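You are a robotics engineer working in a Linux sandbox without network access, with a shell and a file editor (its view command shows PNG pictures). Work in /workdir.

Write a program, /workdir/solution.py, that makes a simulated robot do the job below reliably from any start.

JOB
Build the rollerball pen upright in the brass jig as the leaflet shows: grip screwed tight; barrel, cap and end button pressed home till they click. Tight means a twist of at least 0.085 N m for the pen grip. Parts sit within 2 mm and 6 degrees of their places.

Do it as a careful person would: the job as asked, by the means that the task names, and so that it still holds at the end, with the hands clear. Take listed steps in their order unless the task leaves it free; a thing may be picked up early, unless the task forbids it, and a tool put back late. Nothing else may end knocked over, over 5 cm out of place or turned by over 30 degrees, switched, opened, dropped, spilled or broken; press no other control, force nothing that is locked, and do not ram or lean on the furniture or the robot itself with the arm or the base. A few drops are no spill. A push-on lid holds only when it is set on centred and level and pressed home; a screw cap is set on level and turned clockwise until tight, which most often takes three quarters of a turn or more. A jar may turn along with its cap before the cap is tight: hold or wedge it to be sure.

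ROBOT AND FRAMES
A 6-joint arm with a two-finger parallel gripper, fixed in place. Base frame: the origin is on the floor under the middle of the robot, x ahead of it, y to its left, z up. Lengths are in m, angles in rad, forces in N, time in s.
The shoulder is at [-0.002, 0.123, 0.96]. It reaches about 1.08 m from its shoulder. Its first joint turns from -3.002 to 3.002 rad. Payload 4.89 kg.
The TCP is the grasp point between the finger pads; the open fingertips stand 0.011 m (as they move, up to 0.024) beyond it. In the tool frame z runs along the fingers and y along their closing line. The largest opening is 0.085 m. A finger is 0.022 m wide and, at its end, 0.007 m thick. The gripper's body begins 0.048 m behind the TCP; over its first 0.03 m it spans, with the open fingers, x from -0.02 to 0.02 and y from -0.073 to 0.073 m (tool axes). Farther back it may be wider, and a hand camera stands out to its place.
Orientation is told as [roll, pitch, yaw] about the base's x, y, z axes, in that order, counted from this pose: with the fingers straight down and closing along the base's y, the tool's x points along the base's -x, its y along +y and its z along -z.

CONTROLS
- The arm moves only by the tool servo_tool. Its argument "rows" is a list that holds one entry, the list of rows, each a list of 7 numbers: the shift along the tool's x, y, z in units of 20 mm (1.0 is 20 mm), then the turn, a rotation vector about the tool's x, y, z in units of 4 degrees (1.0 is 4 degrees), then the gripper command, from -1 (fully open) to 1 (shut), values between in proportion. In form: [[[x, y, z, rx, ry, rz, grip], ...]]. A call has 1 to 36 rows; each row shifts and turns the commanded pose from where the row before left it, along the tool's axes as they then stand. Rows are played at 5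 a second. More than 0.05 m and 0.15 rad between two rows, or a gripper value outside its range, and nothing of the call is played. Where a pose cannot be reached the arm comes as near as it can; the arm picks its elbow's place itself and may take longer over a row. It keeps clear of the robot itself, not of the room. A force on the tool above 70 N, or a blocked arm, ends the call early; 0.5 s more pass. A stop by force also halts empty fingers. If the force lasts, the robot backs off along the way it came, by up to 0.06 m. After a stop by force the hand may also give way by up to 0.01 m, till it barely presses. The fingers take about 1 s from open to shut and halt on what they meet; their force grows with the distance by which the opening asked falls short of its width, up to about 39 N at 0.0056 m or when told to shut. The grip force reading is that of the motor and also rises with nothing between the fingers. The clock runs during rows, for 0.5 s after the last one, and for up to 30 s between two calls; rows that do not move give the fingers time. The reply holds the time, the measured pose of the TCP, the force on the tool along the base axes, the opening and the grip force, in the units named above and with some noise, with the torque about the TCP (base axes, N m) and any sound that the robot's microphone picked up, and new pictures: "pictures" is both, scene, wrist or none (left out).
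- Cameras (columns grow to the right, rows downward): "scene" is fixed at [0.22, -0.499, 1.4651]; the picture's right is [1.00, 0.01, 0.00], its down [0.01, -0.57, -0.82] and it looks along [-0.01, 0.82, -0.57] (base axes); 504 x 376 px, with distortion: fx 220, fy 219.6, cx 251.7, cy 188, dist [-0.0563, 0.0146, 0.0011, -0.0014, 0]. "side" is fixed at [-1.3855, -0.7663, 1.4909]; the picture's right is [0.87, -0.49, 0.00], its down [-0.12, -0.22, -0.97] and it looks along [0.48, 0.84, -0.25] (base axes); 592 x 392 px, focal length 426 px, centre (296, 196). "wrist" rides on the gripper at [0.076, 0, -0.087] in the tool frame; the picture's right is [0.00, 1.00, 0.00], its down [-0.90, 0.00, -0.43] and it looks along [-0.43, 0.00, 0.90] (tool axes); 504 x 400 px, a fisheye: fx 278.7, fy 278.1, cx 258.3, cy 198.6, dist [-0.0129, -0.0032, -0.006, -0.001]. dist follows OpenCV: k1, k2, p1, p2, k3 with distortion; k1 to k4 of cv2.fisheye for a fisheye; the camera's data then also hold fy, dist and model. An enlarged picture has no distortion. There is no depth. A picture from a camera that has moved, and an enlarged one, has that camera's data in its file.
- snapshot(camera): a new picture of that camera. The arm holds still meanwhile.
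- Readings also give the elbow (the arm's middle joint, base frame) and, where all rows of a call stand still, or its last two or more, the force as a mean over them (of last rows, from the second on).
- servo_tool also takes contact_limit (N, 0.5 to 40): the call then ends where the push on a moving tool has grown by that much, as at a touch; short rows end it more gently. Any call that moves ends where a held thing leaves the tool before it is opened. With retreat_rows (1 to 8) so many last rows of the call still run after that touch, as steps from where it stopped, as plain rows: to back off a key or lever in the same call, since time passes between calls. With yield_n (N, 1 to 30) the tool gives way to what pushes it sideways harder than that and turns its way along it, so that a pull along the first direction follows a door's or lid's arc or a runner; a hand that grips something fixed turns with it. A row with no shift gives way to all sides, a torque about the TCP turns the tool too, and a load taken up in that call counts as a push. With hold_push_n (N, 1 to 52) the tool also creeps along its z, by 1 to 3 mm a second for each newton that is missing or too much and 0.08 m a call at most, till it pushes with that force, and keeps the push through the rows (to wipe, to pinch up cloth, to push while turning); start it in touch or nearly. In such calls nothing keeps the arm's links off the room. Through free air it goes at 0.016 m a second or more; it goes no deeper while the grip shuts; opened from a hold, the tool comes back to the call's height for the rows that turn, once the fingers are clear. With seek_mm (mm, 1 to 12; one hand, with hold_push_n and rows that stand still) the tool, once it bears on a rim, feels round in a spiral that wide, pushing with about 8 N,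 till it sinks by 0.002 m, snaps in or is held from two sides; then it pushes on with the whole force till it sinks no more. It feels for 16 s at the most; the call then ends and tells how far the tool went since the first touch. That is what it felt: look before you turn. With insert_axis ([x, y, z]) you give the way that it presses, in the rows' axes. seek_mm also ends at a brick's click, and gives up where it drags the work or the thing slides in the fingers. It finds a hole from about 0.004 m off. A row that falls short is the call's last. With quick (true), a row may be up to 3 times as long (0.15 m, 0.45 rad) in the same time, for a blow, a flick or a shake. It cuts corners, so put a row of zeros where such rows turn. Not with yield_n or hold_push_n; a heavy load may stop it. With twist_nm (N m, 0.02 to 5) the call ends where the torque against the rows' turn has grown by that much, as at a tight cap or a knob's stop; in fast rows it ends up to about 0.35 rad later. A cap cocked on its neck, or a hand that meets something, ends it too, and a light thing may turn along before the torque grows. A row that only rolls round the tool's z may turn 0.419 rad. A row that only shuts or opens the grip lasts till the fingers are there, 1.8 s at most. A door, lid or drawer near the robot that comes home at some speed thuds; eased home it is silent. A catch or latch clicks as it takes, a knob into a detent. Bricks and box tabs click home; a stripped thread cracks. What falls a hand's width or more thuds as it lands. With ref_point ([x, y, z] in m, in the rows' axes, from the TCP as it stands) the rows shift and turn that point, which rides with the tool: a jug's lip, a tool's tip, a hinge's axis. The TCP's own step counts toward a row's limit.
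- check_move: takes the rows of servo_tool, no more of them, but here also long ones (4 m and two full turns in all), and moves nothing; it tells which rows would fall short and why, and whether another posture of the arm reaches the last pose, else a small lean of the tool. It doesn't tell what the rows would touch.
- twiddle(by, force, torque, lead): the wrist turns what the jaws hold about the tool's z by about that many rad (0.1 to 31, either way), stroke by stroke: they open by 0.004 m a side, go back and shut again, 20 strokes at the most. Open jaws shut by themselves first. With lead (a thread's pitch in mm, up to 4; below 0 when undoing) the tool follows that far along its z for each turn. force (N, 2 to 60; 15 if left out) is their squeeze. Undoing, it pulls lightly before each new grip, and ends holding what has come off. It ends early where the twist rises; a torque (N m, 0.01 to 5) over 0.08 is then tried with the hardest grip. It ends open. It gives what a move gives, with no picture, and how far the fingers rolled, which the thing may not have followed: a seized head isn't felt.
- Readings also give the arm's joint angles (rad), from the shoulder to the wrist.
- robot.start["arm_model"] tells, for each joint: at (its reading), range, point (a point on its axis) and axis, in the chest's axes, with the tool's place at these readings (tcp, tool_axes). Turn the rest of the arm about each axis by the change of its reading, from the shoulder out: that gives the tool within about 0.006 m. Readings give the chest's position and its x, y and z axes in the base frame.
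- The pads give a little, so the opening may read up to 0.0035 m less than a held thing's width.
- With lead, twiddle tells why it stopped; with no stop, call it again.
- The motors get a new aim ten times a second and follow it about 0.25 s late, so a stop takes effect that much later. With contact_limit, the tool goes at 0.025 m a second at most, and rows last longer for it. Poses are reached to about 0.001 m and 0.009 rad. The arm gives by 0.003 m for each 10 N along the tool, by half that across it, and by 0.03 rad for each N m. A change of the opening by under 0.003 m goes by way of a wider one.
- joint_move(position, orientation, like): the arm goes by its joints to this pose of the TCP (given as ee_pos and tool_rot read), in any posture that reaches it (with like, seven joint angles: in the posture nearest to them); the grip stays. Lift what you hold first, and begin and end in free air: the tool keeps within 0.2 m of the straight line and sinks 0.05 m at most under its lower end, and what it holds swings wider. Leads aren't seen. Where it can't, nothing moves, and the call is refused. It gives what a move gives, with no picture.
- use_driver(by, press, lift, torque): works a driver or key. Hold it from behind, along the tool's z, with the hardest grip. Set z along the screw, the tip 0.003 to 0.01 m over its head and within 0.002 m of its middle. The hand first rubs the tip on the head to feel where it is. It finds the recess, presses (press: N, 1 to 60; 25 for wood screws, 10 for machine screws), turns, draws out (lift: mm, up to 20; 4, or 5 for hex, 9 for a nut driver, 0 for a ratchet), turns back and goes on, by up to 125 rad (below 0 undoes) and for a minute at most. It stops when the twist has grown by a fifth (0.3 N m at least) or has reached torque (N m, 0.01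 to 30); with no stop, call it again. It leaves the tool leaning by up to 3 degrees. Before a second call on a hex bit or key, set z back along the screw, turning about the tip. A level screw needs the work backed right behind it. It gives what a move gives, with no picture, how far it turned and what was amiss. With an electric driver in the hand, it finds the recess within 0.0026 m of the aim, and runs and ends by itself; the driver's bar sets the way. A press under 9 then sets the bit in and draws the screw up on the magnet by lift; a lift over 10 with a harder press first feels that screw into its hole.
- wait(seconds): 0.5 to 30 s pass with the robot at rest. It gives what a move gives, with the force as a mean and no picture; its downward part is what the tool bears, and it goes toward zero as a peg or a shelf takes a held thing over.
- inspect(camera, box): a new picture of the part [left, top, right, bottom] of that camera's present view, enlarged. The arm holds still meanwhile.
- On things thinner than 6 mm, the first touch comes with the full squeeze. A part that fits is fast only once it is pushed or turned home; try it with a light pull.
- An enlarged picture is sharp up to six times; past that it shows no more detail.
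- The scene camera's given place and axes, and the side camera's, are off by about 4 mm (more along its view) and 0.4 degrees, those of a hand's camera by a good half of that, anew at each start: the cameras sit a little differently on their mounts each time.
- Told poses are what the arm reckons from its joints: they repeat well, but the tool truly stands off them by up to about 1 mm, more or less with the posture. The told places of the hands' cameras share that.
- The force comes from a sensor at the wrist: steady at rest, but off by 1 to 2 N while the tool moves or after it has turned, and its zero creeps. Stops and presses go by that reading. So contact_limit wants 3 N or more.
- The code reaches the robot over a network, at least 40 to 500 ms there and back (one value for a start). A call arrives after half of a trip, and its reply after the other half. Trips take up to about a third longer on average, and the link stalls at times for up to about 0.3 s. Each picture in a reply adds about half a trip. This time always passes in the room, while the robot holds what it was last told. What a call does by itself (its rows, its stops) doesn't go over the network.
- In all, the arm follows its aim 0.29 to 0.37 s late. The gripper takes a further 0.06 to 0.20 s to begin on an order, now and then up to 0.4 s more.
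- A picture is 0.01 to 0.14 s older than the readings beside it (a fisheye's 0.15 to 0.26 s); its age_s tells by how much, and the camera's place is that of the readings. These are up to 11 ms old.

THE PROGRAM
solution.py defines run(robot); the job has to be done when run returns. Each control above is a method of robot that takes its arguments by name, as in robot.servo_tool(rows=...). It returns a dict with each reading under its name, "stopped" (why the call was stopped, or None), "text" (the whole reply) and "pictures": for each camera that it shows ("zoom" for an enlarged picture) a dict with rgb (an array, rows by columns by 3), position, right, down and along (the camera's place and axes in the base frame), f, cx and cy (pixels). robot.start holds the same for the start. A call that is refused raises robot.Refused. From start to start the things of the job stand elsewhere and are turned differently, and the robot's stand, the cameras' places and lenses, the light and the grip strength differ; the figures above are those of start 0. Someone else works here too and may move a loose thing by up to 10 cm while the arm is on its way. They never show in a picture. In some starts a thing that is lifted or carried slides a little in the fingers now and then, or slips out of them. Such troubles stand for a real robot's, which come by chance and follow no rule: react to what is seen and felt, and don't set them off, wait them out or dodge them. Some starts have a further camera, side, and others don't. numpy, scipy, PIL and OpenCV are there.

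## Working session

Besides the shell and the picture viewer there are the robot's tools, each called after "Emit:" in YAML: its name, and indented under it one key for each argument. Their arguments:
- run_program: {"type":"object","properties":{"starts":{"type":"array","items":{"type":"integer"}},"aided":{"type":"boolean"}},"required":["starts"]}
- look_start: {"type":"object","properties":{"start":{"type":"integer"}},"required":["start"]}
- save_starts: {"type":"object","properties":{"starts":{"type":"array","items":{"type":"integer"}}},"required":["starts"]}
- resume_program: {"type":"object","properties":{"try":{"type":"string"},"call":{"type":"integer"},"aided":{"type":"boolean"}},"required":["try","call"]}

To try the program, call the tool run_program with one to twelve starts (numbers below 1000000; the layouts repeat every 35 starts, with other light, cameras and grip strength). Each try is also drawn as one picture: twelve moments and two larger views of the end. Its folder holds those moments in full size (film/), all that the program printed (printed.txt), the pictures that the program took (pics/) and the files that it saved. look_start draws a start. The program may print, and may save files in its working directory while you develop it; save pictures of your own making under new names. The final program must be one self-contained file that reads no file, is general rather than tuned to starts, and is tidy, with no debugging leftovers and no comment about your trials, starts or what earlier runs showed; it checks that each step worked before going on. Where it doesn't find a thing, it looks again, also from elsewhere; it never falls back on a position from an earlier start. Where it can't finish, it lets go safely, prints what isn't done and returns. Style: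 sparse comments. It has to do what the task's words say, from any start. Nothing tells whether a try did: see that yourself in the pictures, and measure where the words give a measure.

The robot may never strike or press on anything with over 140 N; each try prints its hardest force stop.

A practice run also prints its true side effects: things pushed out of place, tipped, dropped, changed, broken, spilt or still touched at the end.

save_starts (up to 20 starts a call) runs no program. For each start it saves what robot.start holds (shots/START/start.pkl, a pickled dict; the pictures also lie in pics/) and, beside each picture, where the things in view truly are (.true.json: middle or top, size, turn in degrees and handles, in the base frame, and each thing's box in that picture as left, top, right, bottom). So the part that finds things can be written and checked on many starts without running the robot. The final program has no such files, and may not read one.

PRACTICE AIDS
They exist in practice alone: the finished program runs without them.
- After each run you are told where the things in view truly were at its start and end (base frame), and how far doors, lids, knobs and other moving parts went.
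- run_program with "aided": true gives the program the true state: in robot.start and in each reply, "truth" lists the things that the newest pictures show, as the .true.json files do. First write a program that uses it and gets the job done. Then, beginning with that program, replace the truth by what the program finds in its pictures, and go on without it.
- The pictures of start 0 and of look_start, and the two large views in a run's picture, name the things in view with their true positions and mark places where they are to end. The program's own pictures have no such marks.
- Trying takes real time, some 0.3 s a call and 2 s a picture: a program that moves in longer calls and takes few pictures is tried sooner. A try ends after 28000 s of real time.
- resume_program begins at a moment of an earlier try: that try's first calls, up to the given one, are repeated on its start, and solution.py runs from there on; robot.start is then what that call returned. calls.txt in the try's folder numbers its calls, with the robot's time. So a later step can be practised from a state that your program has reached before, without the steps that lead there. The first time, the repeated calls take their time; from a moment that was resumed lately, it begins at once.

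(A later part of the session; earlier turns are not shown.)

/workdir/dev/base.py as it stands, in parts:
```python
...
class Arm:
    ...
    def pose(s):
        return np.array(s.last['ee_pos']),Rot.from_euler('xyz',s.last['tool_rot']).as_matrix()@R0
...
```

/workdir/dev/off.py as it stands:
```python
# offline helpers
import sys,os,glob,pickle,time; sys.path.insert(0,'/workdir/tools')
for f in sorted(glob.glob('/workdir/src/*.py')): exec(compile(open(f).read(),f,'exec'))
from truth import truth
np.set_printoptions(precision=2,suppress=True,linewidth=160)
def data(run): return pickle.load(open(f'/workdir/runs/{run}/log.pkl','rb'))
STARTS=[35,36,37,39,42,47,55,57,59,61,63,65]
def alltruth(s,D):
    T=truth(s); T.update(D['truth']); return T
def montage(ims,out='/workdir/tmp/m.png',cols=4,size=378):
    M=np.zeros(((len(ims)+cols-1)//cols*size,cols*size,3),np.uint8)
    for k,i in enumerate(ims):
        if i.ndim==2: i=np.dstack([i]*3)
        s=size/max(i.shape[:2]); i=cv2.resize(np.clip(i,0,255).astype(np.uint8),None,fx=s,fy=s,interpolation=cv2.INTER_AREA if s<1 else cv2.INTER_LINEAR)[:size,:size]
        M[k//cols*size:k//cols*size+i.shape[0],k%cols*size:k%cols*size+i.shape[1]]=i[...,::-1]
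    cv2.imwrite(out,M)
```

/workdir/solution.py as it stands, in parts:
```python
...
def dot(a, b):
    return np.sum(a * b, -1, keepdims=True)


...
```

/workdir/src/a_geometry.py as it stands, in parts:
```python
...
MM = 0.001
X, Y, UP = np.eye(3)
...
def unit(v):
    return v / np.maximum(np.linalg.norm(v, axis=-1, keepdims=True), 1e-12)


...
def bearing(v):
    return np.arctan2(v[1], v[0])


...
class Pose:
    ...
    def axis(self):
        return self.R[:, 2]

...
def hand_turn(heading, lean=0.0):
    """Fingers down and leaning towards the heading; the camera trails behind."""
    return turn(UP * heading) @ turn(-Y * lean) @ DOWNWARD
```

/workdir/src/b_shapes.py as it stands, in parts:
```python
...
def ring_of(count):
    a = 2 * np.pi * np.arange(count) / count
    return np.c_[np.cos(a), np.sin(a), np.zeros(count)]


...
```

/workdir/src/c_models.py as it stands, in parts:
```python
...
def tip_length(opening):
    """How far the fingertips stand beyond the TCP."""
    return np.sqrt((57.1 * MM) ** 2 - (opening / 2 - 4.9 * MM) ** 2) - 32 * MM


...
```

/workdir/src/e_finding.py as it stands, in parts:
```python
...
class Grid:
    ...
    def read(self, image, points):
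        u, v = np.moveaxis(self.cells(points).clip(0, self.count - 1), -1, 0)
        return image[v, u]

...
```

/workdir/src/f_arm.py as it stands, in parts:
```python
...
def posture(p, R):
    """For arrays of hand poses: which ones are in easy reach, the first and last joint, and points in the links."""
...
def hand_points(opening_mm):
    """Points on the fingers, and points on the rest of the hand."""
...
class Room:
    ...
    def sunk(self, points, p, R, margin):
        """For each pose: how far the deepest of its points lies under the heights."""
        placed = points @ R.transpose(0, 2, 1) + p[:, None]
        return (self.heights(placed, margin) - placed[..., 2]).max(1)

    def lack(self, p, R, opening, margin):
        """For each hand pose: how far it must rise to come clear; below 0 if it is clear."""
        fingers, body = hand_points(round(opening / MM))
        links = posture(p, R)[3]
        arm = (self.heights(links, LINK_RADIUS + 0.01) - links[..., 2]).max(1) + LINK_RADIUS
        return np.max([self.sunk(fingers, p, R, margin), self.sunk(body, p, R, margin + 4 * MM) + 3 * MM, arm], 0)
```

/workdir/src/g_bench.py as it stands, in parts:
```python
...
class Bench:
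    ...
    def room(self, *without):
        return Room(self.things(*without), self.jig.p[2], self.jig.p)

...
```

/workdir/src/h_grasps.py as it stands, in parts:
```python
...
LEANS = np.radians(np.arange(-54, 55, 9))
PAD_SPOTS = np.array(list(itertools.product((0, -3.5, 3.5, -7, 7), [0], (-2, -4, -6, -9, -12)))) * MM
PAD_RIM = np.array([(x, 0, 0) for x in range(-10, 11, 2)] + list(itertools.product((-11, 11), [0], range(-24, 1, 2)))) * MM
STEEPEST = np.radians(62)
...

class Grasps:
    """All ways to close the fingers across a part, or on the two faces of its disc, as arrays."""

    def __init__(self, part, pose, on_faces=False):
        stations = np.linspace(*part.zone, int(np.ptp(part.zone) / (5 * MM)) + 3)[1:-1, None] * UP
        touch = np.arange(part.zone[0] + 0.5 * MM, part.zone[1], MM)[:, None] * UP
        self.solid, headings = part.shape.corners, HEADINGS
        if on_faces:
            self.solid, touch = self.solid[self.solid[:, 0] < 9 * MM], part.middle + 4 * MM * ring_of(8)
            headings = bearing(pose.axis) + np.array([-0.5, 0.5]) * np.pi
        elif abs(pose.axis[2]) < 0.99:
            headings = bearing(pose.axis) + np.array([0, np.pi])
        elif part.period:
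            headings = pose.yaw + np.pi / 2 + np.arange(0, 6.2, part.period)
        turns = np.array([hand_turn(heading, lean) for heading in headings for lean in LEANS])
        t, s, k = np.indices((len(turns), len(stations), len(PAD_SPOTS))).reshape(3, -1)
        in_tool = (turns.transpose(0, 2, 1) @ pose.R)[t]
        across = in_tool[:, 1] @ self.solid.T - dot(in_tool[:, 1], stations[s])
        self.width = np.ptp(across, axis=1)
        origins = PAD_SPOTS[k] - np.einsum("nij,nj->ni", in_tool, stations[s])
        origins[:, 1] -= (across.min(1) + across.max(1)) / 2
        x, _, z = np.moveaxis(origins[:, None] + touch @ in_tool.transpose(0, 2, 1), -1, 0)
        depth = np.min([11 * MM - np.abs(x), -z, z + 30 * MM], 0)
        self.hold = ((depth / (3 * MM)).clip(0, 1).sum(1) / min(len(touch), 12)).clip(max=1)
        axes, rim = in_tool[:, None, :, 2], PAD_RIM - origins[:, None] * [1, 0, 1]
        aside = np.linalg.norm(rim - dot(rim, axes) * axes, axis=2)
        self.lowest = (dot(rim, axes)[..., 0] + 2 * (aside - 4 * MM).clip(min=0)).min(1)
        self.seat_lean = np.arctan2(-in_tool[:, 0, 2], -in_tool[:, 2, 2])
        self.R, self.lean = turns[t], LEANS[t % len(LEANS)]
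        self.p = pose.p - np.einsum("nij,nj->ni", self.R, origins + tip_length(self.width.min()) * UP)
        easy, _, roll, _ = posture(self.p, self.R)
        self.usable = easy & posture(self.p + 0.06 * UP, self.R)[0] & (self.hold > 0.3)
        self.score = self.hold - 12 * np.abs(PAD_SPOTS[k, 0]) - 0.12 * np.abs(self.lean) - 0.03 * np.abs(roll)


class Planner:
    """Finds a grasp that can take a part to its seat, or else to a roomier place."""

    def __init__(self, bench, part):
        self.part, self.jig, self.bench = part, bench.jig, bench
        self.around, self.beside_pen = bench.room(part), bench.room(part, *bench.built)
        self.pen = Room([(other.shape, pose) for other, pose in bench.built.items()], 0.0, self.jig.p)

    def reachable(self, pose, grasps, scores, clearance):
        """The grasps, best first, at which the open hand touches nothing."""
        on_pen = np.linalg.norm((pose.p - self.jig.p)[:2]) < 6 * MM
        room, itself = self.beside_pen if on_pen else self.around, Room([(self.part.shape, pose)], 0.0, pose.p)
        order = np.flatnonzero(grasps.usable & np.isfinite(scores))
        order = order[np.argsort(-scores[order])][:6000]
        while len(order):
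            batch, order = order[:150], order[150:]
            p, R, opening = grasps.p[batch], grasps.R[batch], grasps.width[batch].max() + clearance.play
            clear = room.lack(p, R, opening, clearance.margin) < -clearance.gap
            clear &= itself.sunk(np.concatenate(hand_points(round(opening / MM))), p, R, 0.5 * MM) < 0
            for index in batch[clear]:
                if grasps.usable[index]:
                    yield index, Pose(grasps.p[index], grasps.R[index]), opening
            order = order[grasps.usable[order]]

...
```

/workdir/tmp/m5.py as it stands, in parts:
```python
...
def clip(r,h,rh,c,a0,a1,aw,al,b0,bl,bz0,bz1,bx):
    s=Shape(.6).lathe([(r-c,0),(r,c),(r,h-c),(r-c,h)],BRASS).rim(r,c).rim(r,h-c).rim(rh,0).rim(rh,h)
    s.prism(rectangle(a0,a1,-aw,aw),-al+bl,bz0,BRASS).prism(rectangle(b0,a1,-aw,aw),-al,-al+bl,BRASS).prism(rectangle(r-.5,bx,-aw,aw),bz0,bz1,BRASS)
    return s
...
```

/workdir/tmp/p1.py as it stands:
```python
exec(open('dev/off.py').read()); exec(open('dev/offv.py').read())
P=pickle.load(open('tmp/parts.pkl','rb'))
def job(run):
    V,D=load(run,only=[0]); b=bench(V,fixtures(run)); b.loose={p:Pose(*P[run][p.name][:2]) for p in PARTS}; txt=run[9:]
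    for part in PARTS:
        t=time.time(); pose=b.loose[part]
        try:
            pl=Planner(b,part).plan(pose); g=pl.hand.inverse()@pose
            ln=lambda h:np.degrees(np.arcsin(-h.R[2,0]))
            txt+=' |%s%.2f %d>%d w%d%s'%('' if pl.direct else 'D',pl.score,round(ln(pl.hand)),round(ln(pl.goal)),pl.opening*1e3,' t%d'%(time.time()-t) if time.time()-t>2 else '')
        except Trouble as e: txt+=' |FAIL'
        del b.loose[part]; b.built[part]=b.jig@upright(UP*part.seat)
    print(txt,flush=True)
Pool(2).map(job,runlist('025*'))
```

View /workdir/tmp/m.png

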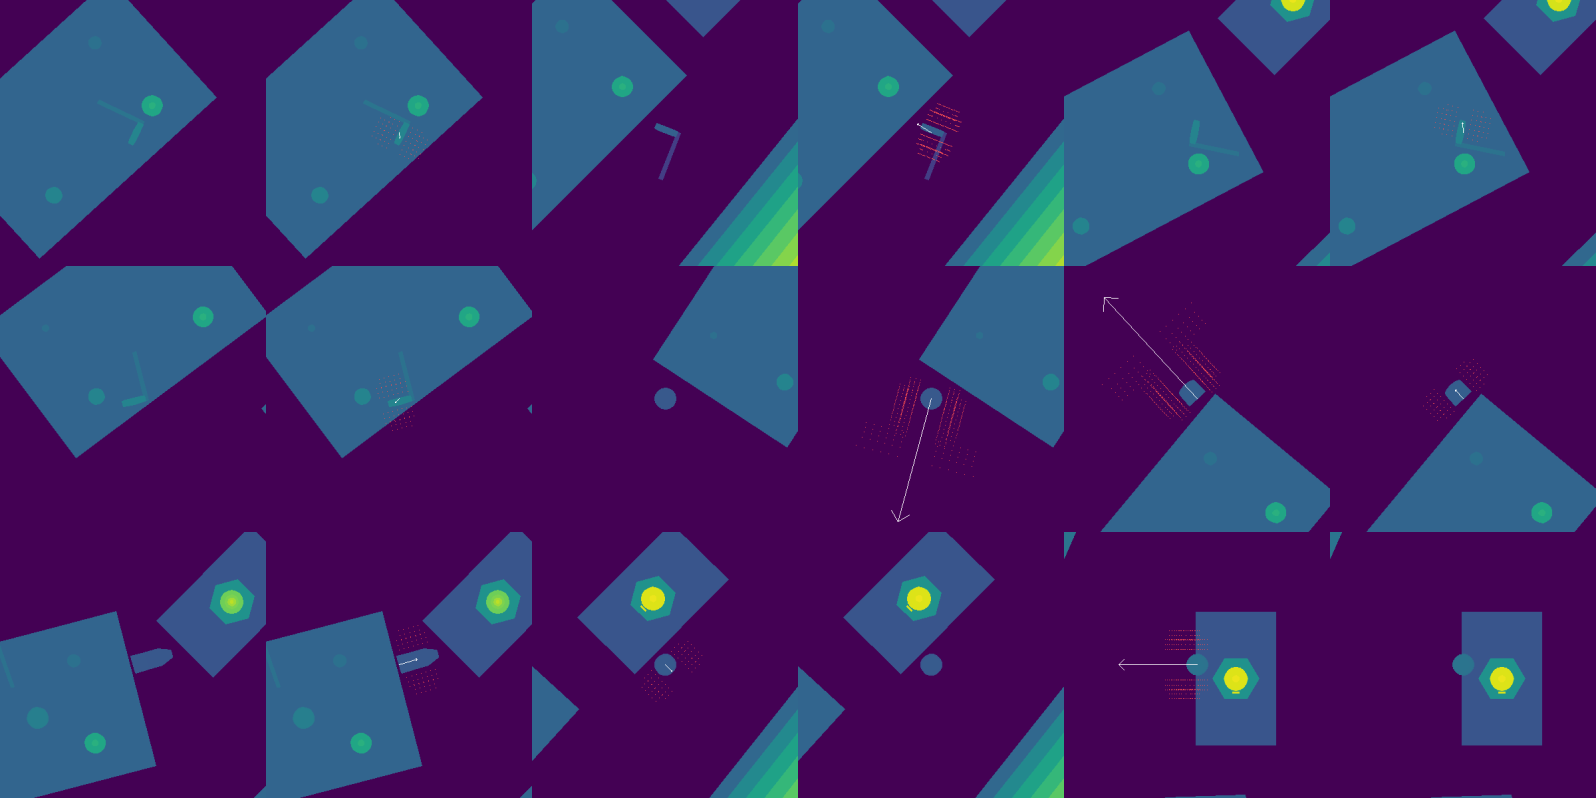

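```bash
cd /workdir && python3 - <<'E'
s=open('src/h_grasps.py').read()
i=s.index('class Grasps:'); j=s.index('class Planner:')
s=s[:i]+'''class Grasps:
    """All ways to close the fingers across a part, or on the two faces of its disc, as arrays."""

    def __init__(self, part, pose, on_faces=False):
        low, high = part.zone
        touch = np.arange(low + 0.5 * MM, high, MM)[:, None] * UP
        heights = np.linspace(low - 4 * MM, high + 2 * MM, 14)
        self.solid, headings, offsets, along = part.shape.corners, HEADINGS, np.arange(-7, 8, 3.5) * MM, pose.axis
        if on_faces:
            self.solid, touch = self.solid[self.solid[:, 0] < 9 * MM], part.middle + 4 * MM * ring_of(8)
            headings = bearing(pose.axis) + np.array([-0.5, 0.5]) * np.pi
            heights, offsets, along = np.arange(-8, 0) * MM, np.arange(-8, 9) * MM, UP
        elif abs(pose.axis[2]) < 0.99:
            headings, offsets = bearing(pose.axis) + np.array([0, np.pi]), np.arange(-9, 9, 0.75) * MM
        elif part.period:
            headings = pose.yaw + np.pi / 2 + np.arange(0, 6.2, part.period)
        turns = np.array([hand_turn(heading, lean) for heading in headings for lean in LEANS])
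        t, h, o = np.indices((len(turns), len(heights), len(offsets))).reshape(3, -1)
        in_tool, axes = turns.transpose(0, 2, 1) @ pose.R, unit(along @ turns * [1, 0, 1])[t]
        across = in_tool[:, 1] @ self.solid.T
        self.width, self.R, self.lean = np.ptp(across, axis=1)[t], turns[t], LEANS[t % len(LEANS)]
        # The part's foot, seen from the point between the fingertips.
        foot = offsets[o, None] * np.cross(axes, Y) - heights[h, None] * axes
        x, _, z = np.moveaxis(foot[:, None] + (touch @ in_tool.transpose(0, 2, 1))[t], -1, 0)
        touching = (np.min([11 * MM - np.abs(x), -z, z + 26 * MM], 0) / (3 * MM)).clip(0, 1)
        hold = (touching.sum(1) / min(len(touch), 12)).clip(max=1)
        rim = PAD_RIM - foot[:, None]
        aside = np.abs(dot(rim, np.cross(axes, Y)[:, None]))
        self.lowest = (dot(rim, axes[:, None]) + 2 * (aside - 4 * MM).clip(min=0)).min((1, 2))
        self.seat_lean = np.arctan2(-axes[:, 0], -axes[:, 2])
        foot += tip_length(self.width.min()) * UP - (across.min(1) + across.max(1))[t, None] / 2 * Y
        self.p = pose.p - np.einsum("nij,nj->ni", self.R, foot)
        easy, _, roll, _ = posture(self.p, self.R)
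        self.usable = easy & posture(self.p + 0.06 * UP, self.R)[0] & (hold > 0.3)
        off_middle = np.sum(touching * np.abs(x), 1) / (touching.sum(1) + 1e-9)
        self.score = hold - 12 * off_middle - 0.12 * np.abs(self.lean) - 0.03 * np.abs(roll)


'''+s[j:]
i=s.index('PAD_SPOTS ='); j=s.index('PAD_RIM =')
s=s[:i]+s[j:]
s=s.replace('''        order = order[np.argsort(-scores[order])][:6000]
        while len(order):
            batch, order = order[:150], order[150:]
            p, R, opening = grasps.p[batch], grasps.R[batch], grasps.width[batch].max() + clearance.play
            clear = room.lack(p, R, opening, clearance.margin) < -clearance.gap
''','''        for share in (61, 13):
            points = np.concatenate(hand_points(round((grasps.width.min() + clearance.play) / MM)))
            points = points[np.argsort(-points[:, 2])][np.r_[0:len(points):share]]
            order = order[room.sunk(points, grasps.p[order], grasps.R[order], clearance.margin) < -clearance.gap]
        order = order[np.argsort(-scores[order])]
        while len(order):
            batch, order = order[:150], order[150:]
            p, R, opening = grasps.p[batch], grasps.R[batch], grasps.width[batch].max() + clearance.play
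            clear = room.lack(p, R, opening, clearance.margin) < -clearance.gap
''')
s=s.replace('''        for share in (61, 13):
            points = np.concatenate(hand_points(round((grasps.width.min() + clearance.play) / MM)))
            points = points[np.argsort(-points[:, 2])][np.r_[0:len(points):share]]
            order = order[room.sunk(points, grasps.p[order], grasps.R[order], clearance.margin) < -clearance.gap]
''','''        points = np.concatenate(hand_points(round((grasps.width.min() + clearance.play) / MM)))
        for few in (points[points[:, 2] == points[:, 2].max()], points[::29]):
            order = order[room.sunk(few, grasps.p[order], grasps.R[order], clearance.margin) < -clearance.gap]
''')
open('src/h_grasps.py','w').write(s)
E
export OMP_NUM_THREADS=1 OPENBLAS_NUM_THREADS=1; time python3 tmp/p1.py
```

```text
108 |0.91 9>9 w22 |0.97 0>0 w14 |0.68 0>-1 w24 |1.00 0>0 w21 |0.75 -27>-27 w25 |D-0.07 0>0 w11 t2 |0.54 0>-1 w24
106 |0.85 18>18 w22 |0.97 0>0 w14 |0.55 9>9 w24 |0.90 0>0 w21 |0.99 0>-1 w26 |0.66 -27>10 w25 |0.08 0>0 w20 t4
107 |0.62 -36>-36 w22 |0.89 9>9 w14 |0.39 18>18 w24 |0.41 0>0 w18 |1.00 0>0 w25 |0.62 45>-2 w27 |0.59 0>0 w23
117 |0.94 0>0 w22 |0.97 0>0 w14 |0.67 0>-1 w24 |1.00 0>0 w21 |1.00 0>0 w25 |0.05 45>-42 w26 t2 |D-1.25 -54>36 w22
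112 |0.98 0>0 w22 |0.97 0>0 w14 |0.68 0>0 w24 |1.00 0>0 w21 |0.99 0>0 w25 |D-0.04 0>0 w11 t2 |D-0.17 27>27 w22 t4
119 |0.92 9>9 w22 |0.97 0>0 w14 |0.68 0>0 w24 |1.00 0>0 w21 |0.99 0>0 w25 |D-0.03 0>0 w11 |0.54 0>0 w23
129 |0.86 18>18 w22 |0.97 0>0 w14 |0.68 0>0 w24 |0.99 0>0 w21 |0.31 36>-55 w25 |D-0.06 0>0 w27 t2 |0.59 0>-1 w24
125 |0.92 9>8 w23 |0.97 0>0 w14 |0.68 0>1 w24 |0.99 0>0 w21 |1.00 0>0 w25 |0.12 45>-43 w27 t2 |D-0.36 0>0 w22 t2
131 |0.99 0>0 w22 |0.97 0>0 w14 |0.67 0>1 w24 |1.00 0>0 w21 |0.32 36>-55 w25 |D-0.01 9>9 w27 t2 |0.64 0>0 w23
127 |0.86 18>18 w22 |0.90 9>9 w14 |0.62 0>0 w24 |0.65 0>0 w20 |0.91 9>9 w25 |D-0.02 0>0 w12 |0.52 0>0 w23
135 |0.91 9>9 w22 |0.97 0>0 w14 |0.68 0>0 w24 |D-0.17 0>0 w18 |1.00 0>0 w25 |0.22 45>-43 w27 |0.54 0>0 w24
137 |0.99 0>0 w22 |0.97 0>0 w14 |0.68 0>-1 w24 |0.99 0>0 w21 |0.30 36>-55 w25 |D-0.00 0>0 w11 |0.54 0>0 w23
real	0m24.788s
user	0m43.751s
sys	0m1.485s
```

```bash
cd /workdir; ls -la src dev tools; cat src/a_geometry.py src/b_shapes.py src/c_models.py
```

```text
dev:
total 100
drwxr-xr-x  2 agent agent 4096 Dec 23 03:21 .
drwxr-xr-x 10 agent agent 4096 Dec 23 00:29 ..
-rw-r--r--  1 agent agent 7286 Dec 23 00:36 base.py
-rw-r--r--  1 agent agent 1097 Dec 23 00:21 e1.py
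-rw-r--r--  1 agent agent  756 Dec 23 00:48 e10.py
-rw-r--r--  1 agent agent 1000 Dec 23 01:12 e11.py
-rw-r--r--  1 agent agent 1286 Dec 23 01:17 e12.py
-rw-r--r--  1 agent agent  802 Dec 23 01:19 e13.py
-rw-r--r--  1 agent agent  845 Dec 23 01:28 e14.py
-rw-r--r--  1 agent agent  855 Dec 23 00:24 e2.py
-rw-r--r--  1 agent agent 1392 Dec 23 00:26 e3.py
-rw-r--r--  1 agent agent 1112 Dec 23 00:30 e4.py
-rw-r--r--  1 agent agent  763 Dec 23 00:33 e5.py
-rw-r--r--  1 agent agent  578 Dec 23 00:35 e6.py
-rw-r--r--  1 agent agent  990 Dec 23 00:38 e7.py
-rw-r--r--  1 agent agent  303 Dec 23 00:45 e8.py
-rw-r--r--  1 agent agent  437 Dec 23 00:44 e9.py
-rw-r--r--  1 agent agent 1496 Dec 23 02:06 log.py
-rw-r--r--  1 agent agent 4496 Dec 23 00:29 meas.py
-rw-r--r--  1 agent agent  931 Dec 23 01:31 off.py
-rw-r--r--  1 agent agent 3089 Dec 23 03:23 offv.py
-rw-r--r--  1 agent agent  175 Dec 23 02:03 r1.py
-rw-r--r--  1 agent agent  679 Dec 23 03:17 r2.py

src:
total 92
drwxr-xr-x  2 agent agent  4096 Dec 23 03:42 .
drwxr-xr-x 10 agent agent  4096 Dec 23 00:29 ..
-rw-r--r--  1 agent agent  2016 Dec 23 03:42 a_geometry.py
-rw-r--r--  1 agent agent  7339 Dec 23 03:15 b_shapes.py
-rw-r--r--  1 agent agent  6885 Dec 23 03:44 c_models.py
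-rw-r--r--  1 agent agent 12936 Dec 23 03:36 d_vision.py
-rw-r--r--  1 agent agent 10669 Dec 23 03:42 e_finding.py
-rw-r--r--  1 agent agent  8041 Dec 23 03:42 f_arm.py
-rw-r--r--  1 agent agent 14476 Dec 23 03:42 g_bench.py
-rw-r--r--  1 agent agent  9733 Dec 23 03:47 h_grasps.py

tools:
total 24
drwxr-xr-x  2 agent agent 4096 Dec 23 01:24 .
drwxr-xr-x 10 agent agent 4096 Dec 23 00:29 ..
-rw-r--r--  1 agent agent  164 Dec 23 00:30 last.sh
-rw-r--r--  1 agent agent  729 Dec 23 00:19 mont.py
-rw-r--r--  1 agent agent  687 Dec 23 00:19 summ.py
-rw-r--r--  1 agent agent  779 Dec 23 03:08 truth.py
"""Builds the rollerball pen in the brass jig, guided by the wrist camera and the force sensor."""
import collections
import contextlib
import functools
import itertools

import cv2
import numpy as np
from scipy import ndimage
from scipy.spatial import ConvexHull
from scipy.spatial.transform import Rotation

MM = 0.001
X, Y, UP = np.eye(3)
DOWNWARD = np.diag([-1.0, 1.0, -1.0])


# ---------------------------------------------------------------- geometry

def unit(v):
    return v / np.maximum(np.linalg.norm(v, axis=-1, keepdims=True), 1e-12)


def wrap(angle, period=2 * np.pi):
    return (angle + period / 2) % period - period / 2


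def turn(vector):
    return cv2.Rodrigues(np.asarray(vector, float))[0]


def turn_vector(matrix):
    return Rotation.from_matrix(matrix).as_rotvec()


def bearing(v):
    return np.arctan2(v[1], v[0])


def level(angle):
    return np.array([np.cos(angle), np.sin(angle), 0.0])


def swing(a, b):
    """Rotation vector of the least turn that takes direction a to b."""
    axis = np.cross(a, b)
    return unit(axis) * np.arctan2(np.linalg.norm(axis), a @ b)


class Pose:
    def __init__(self, p=(0, 0, 0), R=np.eye(3)):
        self.p, self.R = np.array(p, float), np.array(R, float)

    def __matmul__(self, other):
        return Pose(self.p + self.R @ other.p, self.R @ other.R)

    def __call__(self, points):
        return np.asarray(points) @ self.R.T + self.p

    def inverse(self):
        return Pose(-self.p @ self.R, self.R.T)

    def local(self, points):
        return (np.asarray(points) - self.p) @ self.R

    def shifted(self, by):
        return Pose(self.p + by, self.R)

    @property
    def axis(self):
        return self.R[:, 2]

    @property
    def yaw(self):
        return bearing(self.R[:, 0])


def upright(p, yaw=0.0):
    return Pose(p, turn(UP * yaw))


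def hand_turn(heading, lean=0.0):
    """Fingers down and leaning towards the heading; the camera trails behind."""
    return turn(UP * heading) @ turn(-Y * lean) @ DOWNWARD


# ---------------------------------------------------------------- shapes (given in mm)

WOOD, BRASS, RED, BLACK, WALNUT, WHITE, STEEL, BLUE = range(8)


def hexagon(across_flats):
    return across_flats / np.sqrt(3) * np.array([level(a)[:2] for a in np.radians(30 + 60 * np.arange(6))])


def rectangle(x0, x1, y0, y1):
    return np.array([[x0, y0], [x1, y0], [x1, y1], [x0, y1]], float)


def ring_of(count):
    a = 2 * np.pi * np.arange(count) / count
    return np.c_[np.cos(a), np.sin(a), np.zeros(count)]


def midpoints(count):
    return (np.arange(max(1, int(count))) + 0.5) / max(1, int(count))


def table(count, *columns):
    return np.column_stack([np.broadcast_to(c, (count, np.shape(c)[-1] if np.ndim(c) else 1)) for c in columns])


class Shape:
    """A rigid thing: the edges and skin that a camera sees, and the room that it takes."""

    def __init__(self, pitch=1.0):
        self.pitch = pitch
        self.edges = np.zeros((0, 10))   # point, tangent, outward, colour
        self.flanks = np.zeros((0, 7))   # centre of a circle, radius, radial and axial normal, colour
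        self.skin = np.zeros((0, 8))     # point, normal, area, colour
        self.pieces = []                 # corners, bounding planes and colour of each convex piece

    def edge(self, a, b, outward, colour):
        k = midpoints(np.linalg.norm(b - a) / self.pitch + 1)[:, None]
        self.edges = np.r_[self.edges, table(len(k), (a + k * (b - a)) * MM, unit(b - a), outward, colour)]

    def cover(self, points, normals, area, colour):
        share = area * MM ** 2 / len(points)
        self.skin = np.r_[self.skin, table(len(points), points * MM, normals, share, colour)]

    def patch(self, a, b, c, colour):
        """Skin on the parallelogram with the corner a and its neighbours b and c."""
        s, t = (midpoints(np.linalg.norm(q - a) / self.pitch / 3 + 1) for q in (b, c))
        normal = np.cross(b - a, c - a)
        self.cover(np.array([a + i * (b - a) + j * (c - a) for i in s for j in t]),
                   unit(normal), np.linalg.norm(normal), colour)

    def piece(self, corners, colour):
        planes = np.unique(ConvexHull(corners * MM).equations.round(7), axis=0)
        self.pieces.append((corners * MM, planes, colour))

    def prism(self, corners, z0, z1, colour, hole=None):
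        low, high = (np.c_[corners, np.full(len(corners), z)] for z in (z0, z1))
        self.piece(np.r_[low, high], colour)
        outward = unit(np.cross(np.roll(low, -1, 0) - low, UP))
        for i, j in zip(range(len(low)), np.roll(range(len(low)), -1)):
            self.patch(low[i], low[j], high[i], colour)
            self.edge(high[i], high[j], outward[i] + UP * (colour != WOOD), colour)
            if colour != WOOD:
                self.edge(low[i], low[j], outward[i] - UP, colour)
                self.edge(low[j], high[j], outward[i] + outward[j], colour)
            if hole:
                a, b = (high[k] * [hole, hole, 1] for k in (i, j))
                self.edge(a, b, UP - outward[i], colour)
                self.patch(a, high[i], b, colour)
        if len(corners) == 4:
            self.patch(high[0], high[1], high[3], colour)
            self.patch(low[0], low[3], low[1], colour)
        return self

    def lathe(self, colour, *profile, at=(0, 0)):
        """A turned piece; the profile's points (radius, height) run outwards, up and inwards."""
        at, profile = np.r_[at, 0], np.array(profile, float)
        normals = unit(np.diff(profile, axis=0))[:, ::-1] * [1, -1]
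        for (r0, z0), (r1, z1), (nr, nz) in zip(profile, profile[1:], normals):
            length = np.hypot(r1 - r0, z1 - z0)
            steps = midpoints(length / self.pitch / 3 + 1)
            for k in steps:
                r = r0 + k * (r1 - r0)
                c = ring_of(max(8, int(2 * r / self.pitch)))
                self.cover(at + r * c + UP * (z0 + k * (z1 - z0)), nr * c + nz * UP,
                           2 * np.pi * r * length / len(steps), colour)
            if z1 > z0:
                k = midpoints(length / self.pitch + 1)[:, None]
                circles = np.c_[at + UP * (z0 + k * (z1 - z0)), r0 + k * (r1 - r0)] * MM
                self.flanks = np.r_[self.flanks, table(len(k), circles, [nr, nz], colour)]
                self.piece(at + np.r_[r0 * ring_of(16) + UP * z0, r1 * ring_of(16) + UP * z1], colour)
        before = np.r_[[normals[0][::-1] * [1, -1]], normals]
        after = np.r_[normals, [normals[-1][::-1] * [-1, 1]]]
        for (r, z), a, b in zip(profile, before, after):
            if r > 1 and a @ b < 0.8:
                c = ring_of(int(2 * np.pi * r / self.pitch) + 6)
                rim = table(len(c), (at + r * c + UP * z) * MM, np.cross(UP, c), (a + b)[0] * c + (a + b)[1] * UP, colour)
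                self.edges = np.r_[self.edges, rim]
        return self

    def add(self, other, height):
        for name in ("edges", "flanks", "skin"):
            rows = getattr(other, name).copy()
            rows[:, 2] += height
            setattr(self, name, np.r_[getattr(self, name), rows])
        for corners, _, colour in other.pieces:
            self.piece((corners + UP * height) / MM, colour)
        return self

    def skirt(self, *strips):
        """Bare table around the thing, as strips (x0, x1, y0, y1)."""
        for strip in strips:
            a, b, _, c = np.c_[rectangle(*strip), np.zeros(4)]
            self.patch(a, b, c, WOOD)
        return self

    @property
    def slab(self):
        """Only the lowest piece."""
        shape = Shape()
        shape.pieces = self.pieces[:1]
        return shape

    @property
    def corners(self):
        return np.concatenate([piece[0] for piece in self.pieces])

    def hides(self, eye, points):
        """Which of the points lie behind this shape, seen from the eye (all in its own frame)."""
        hidden = np.zeros(len(points), bool)
        for _, planes, _ in self.pieces:
            room = -planes[:, 3] - 0.1 * MM - planes[:, :3] @ eye
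            rate = (points - eye) @ planes[:, :3].T
            t = room / np.where(np.abs(rate) < 1e-12, 1e-12, rate)
            hidden |= np.where(rate < 0, t, 0).max(1) < np.where(rate < 0, 1, t).min(1).clip(max=1)
        return hidden

    def outline(self, eye):
        """The visible edge points, the outward direction across each edge, and the colour within."""
        points, colours = self.edges[:, :3], self.edges[:, 9]
        across = unit(np.cross(self.edges[:, 3:6], points - eye))
        across *= np.where(np.sum(across * self.edges[:, 6:9], 1) < 0, -1, 1)[:, None]
        centres, (r, nr, nz, colour) = self.flanks[:, :3], self.flanks[:, 3:].T
        to_eye = eye - centres
        cos = (nr * r - nz * to_eye[:, 2]) / (nr * np.hypot(to_eye[:, 0], to_eye[:, 1]) + 1e-12)
        seen = np.abs(cos) < 0.98
        for side in (-1, 1):
            a = np.arctan2(to_eye[:, 1], to_eye[:, 0]) + side * np.arccos(cos.clip(-1, 1))
            radial = np.c_[np.cos(a), np.sin(a), 0 * a]
            points = np.r_[points, (centres + r[:, None] * radial)[seen]]
            across = np.r_[across, (nr[:, None] * radial + nz[:, None] * UP)[seen]]
            colours = np.r_[colours, colour[seen]]
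        seen = ~self.hides(eye, points)
        return points[seen], across[seen], colours[seen].astype(int)


def make_jig(pitch):
    shape = Shape(pitch).prism(rectangle(-50, 50, -30, 30), 0, 12, WALNUT)
    shape.skin = shape.skin[np.hypot(shape.skin[:, 0], shape.skin[:, 1]) > 17 * MM]
    return shape.prism(hexagon(30), 12, 44, BRASS, hole=14.35 / 30)


def make_block(pitch):
    shape = Shape(pitch).prism(rectangle(-90, 90, -30, 30), 0, 26, WOOD)
    return shape.lathe(STEEL, (7, 26), (7, 38), (5, 38), (5, 43.5), (0, 44))


def make_board(pitch):
    shape = Shape(pitch).prism(rectangle(-90, 90, -60, 60), 0, 18, WOOD)
    for at, r, top in (((50, -32), 2.5, 23), ((-50, -32), 4.8, 24), ((50, 32), 6.1, 35)):
        shape.lathe(STEEL, (r, 18), (r, top), (0, top), at=at)
    return shape.lathe(STEEL, (7.7, 18), (7.7, 60), (2.3, 60), (2.3, 69), (0, 69), at=(-50, 32))


def make_leaflet(pitch):
    shape = Shape(pitch)
    a, b, c, d = (np.array([x, y, z], float) for y, z in ((-96, 0), (55, 265)) for x in (-210, 210))
    shape.patch(a, b, c, WHITE)
    for start, end, outward in ((a, b, a - c), (c, d, c - a), (a, c, -X), (b, d, X)):
        shape.edge(start, end, outward, WHITE)
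    slope = np.linspace(a, c, 15)[:, 1:]
    for front, back in zip(slope, slope[1:]):
        shape.piece(np.array([(x, *q) for x in (-210, 210) for q in (front, back, (96, front[1]))]), WHITE)
    return shape


def make_wall():
    """The room behind the leaflet's stand."""
    shape = Shape()
    shape.piece(np.array(list(itertools.product((-1500, 1500), (130, 900), (0, 2000)))), WHITE)
    return shape


def make_barrel(pitch):
    shape = Shape(pitch).prism(hexagon(14), 0, 88, RED)
    return shape.lathe(BRASS, (5.1, 88), (5.1, 97.7), (3.55, 98))


def make_refill(pitch):
    shape = Shape(pitch).lathe(BLUE, (0, 0), (3, 0), (3, 6))
    return shape.lathe(STEEL, (3, 6), (3, 108), (1.2, 111), (1.2, 120.2), (0.4, 123))


def make_ring(pitch):
    return Shape(pitch).lathe(BRASS, (5.5, 0), (8.7, 0), (8.7, 3.8), (5.5, 4))


def make_grip(pitch):
    shape = Shape(pitch).lathe(BLACK, (5.3, 0), (6.85, 0), (6.5, 10), (6.62, 21))
    return shape.lathe(BRASS, (6.62, 21), (3, 30), (1.7, 30))


def make_cap(pitch):
    shape = Shape(pitch).lathe(RED, (7.2, 0), (8.7, 0), (8.7, 1.3)).lathe(BRASS, (8.8, 1.3), (8.8, 5))
    return shape.lathe(RED, (8.7, 5), (8.7, 45.7), (2.45, 46)).lathe(BRASS, (2.45, 46), (2.45, 56.7), (0, 57))


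def make_clip(pitch):
    shape = Shape(pitch).lathe(BRASS, (2.8, 0), (8.7, 0.1), (8.7, 3.9), (2.8, 4))
    return shape.prism(rectangle(9.8, 10.9, -2.45, 2.45), -34, 3.5, BRASS)


def make_button(pitch):
    return Shape(pitch).lathe(BLACK, (2.6, 0), (7.95, 0), (7.95, 10.6), (7.1, 12.4), (4.5, 13.6), (0, 14))


def tip_length(opening):
    """How far the fingertips stand beyond the TCP."""
    return np.sqrt((57.1 * MM) ** 2 - (opening / 2 - 4.9 * MM) ** 2) - 32 * MM


def finger_boxes(opening):
    """Pad, back and knuckle of one finger: half width, y range, z range (mm)."""
    y, z = opening / 2 / MM, tip_length(opening) / MM
    return [(11, y, y + 7.5, z - 38, z), (7.5, y + 7, y + 14, z - 38, z - 6), (14.5, y + 2, y + 31, z - 52, z - 37)]


@functools.cache
def fingers(opening_mm):
    shape = Shape()
    for x, y0, y1, z0, z1 in finger_boxes(opening_mm * MM):
        for side in (-1, 1):
            shape.piece(np.array(list(itertools.product((-x, x), (side * y0, side * y1), (z0, z1)))), WHITE)
    return shape


def hand_shape(opening):
    return fingers(round(opening / MM * 2) / 2)


def attitudes(tilts, yaws, rolls=(0,)):
    """Rotations for all combinations of these angles (degrees)."""
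    angles = list(itertools.product(np.arange(yaws) * 360 / yaws, tilts, rolls))
    return Rotation.from_euler("ZYZ", angles, degrees=True).as_matrix()


class Part:
    """A part of the pen. Heights on the part count from its foot, heights on the pen from the table (mm)."""

    def __init__(self, name, make, colours, mark, rests, zone, clear, base, mouth, seat, click=0, slots=(), period=0.0):
        self.name, self.shape, self.rough = name, make(0.6), make(1.2)
        self.colours, self.mark = colours, UP * mark * MM      # its most telling colours, and where they are
        self.rests = rests                                     # the ways in which it can lie or stand
        self.zone = np.array(zone) * MM                        # where it is gripped
        self.clear = np.array(clear) * MM                      # how low the pads may reach: at worst, and at best
        self.base = base                                       # the part that it goes on
        self.mouth, self.seat = mouth * MM, seat * MM          # where its foot enters, and where it ends
        self.click = click                                     # a push (N) that clicks it home
        self.slots = np.array(slots).reshape(-1, 3) * MM       # its places on the parts block
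        self.period = period                                   # of its flats; 0 if it is round
        self.length = self.shape.corners[:, 2].max()
        self.girth = np.ptp(self.shape.corners, axis=0).min()
        self.middle = UP * self.length / 2


STANDING, HEADLONG, LYING = attitudes([0], 1), attitudes([180], 1), attitudes([90], 36)
LEANING = attitudes([30, 50, 70], 24, range(0, 360, 45))
HOLES = [(-60, 0, 6), (60, 0, 6)]
BARREL = Part("barrel", make_barrel, [RED], 44, [attitudes([0], 1, range(0, 60, 10)), attitudes([90], 72)],
              zone=(50, 88), clear=(38, 50), base=None, mouth=44, seat=12, click=22, slots=HOLES, period=np.pi / 3)
REFILL = Part("refill", make_refill, [BLUE], 3, [STANDING, attitudes([90], 180)],
              zone=(70, 108), clear=(60, 96), base=BARREL, mouth=110, seat=16, slots=HOLES)
RING = Part("trim ring", make_ring, [BRASS], 2, [STANDING],
            zone=(0, 4), clear=(-4, -2), base=BARREL, mouth=110, seat=100, slots=(0, 0, 38))
GRIP = Part("grip", make_grip, [BLACK, BRASS], 13, [STANDING, LYING],
            zone=(0, 21), clear=(-1, 3), base=BARREL, mouth=111.3, seat=104)
CAP = Part("cap", make_cap, [RED], 23, [STANDING, LYING],
           zone=(8, 45), clear=(3, 12), base=GRIP, mouth=126, seat=104, click=20)
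CLIP = Part("clip", make_clip, [BRASS], 2, [attitudes([87], 24, (-67.5, 67.5)), attitudes([180], 24), LEANING],
            zone=(0, 4), clear=(-8, -3), base=CAP, mouth=161, seat=150, period=np.pi / 2)
BUTTON = Part("end button", make_button, [BLACK], 7, [STANDING, HEADLONG, LYING],
              zone=(0, 10.6), clear=(-2, 2), base=CAP, mouth=161, seat=154, click=12)
PARTS = (BARREL, REFILL, RING, GRIP, CAP, CLIP, BUTTON)

JIG, BLOCK, BOARD, LEAFLET, WALL = make_jig(1.0), make_block(1.5), make_board(1.5), make_leaflet(5), make_wall()
SLABS = (JIG, BOARD, BLOCK)
ROUGH_JIG = make_jig(3).skirt((-65, 65, -45, -33), (-65, 65, 33, 45), (-65, -53, -30, 30), (53, 65, -30, 30))
ROUGH_LEAFLET = make_leaflet(12).skirt((-230, 230, -130, -100), (-270, -215, -100, -40), (215, 270, -100, -40))
```

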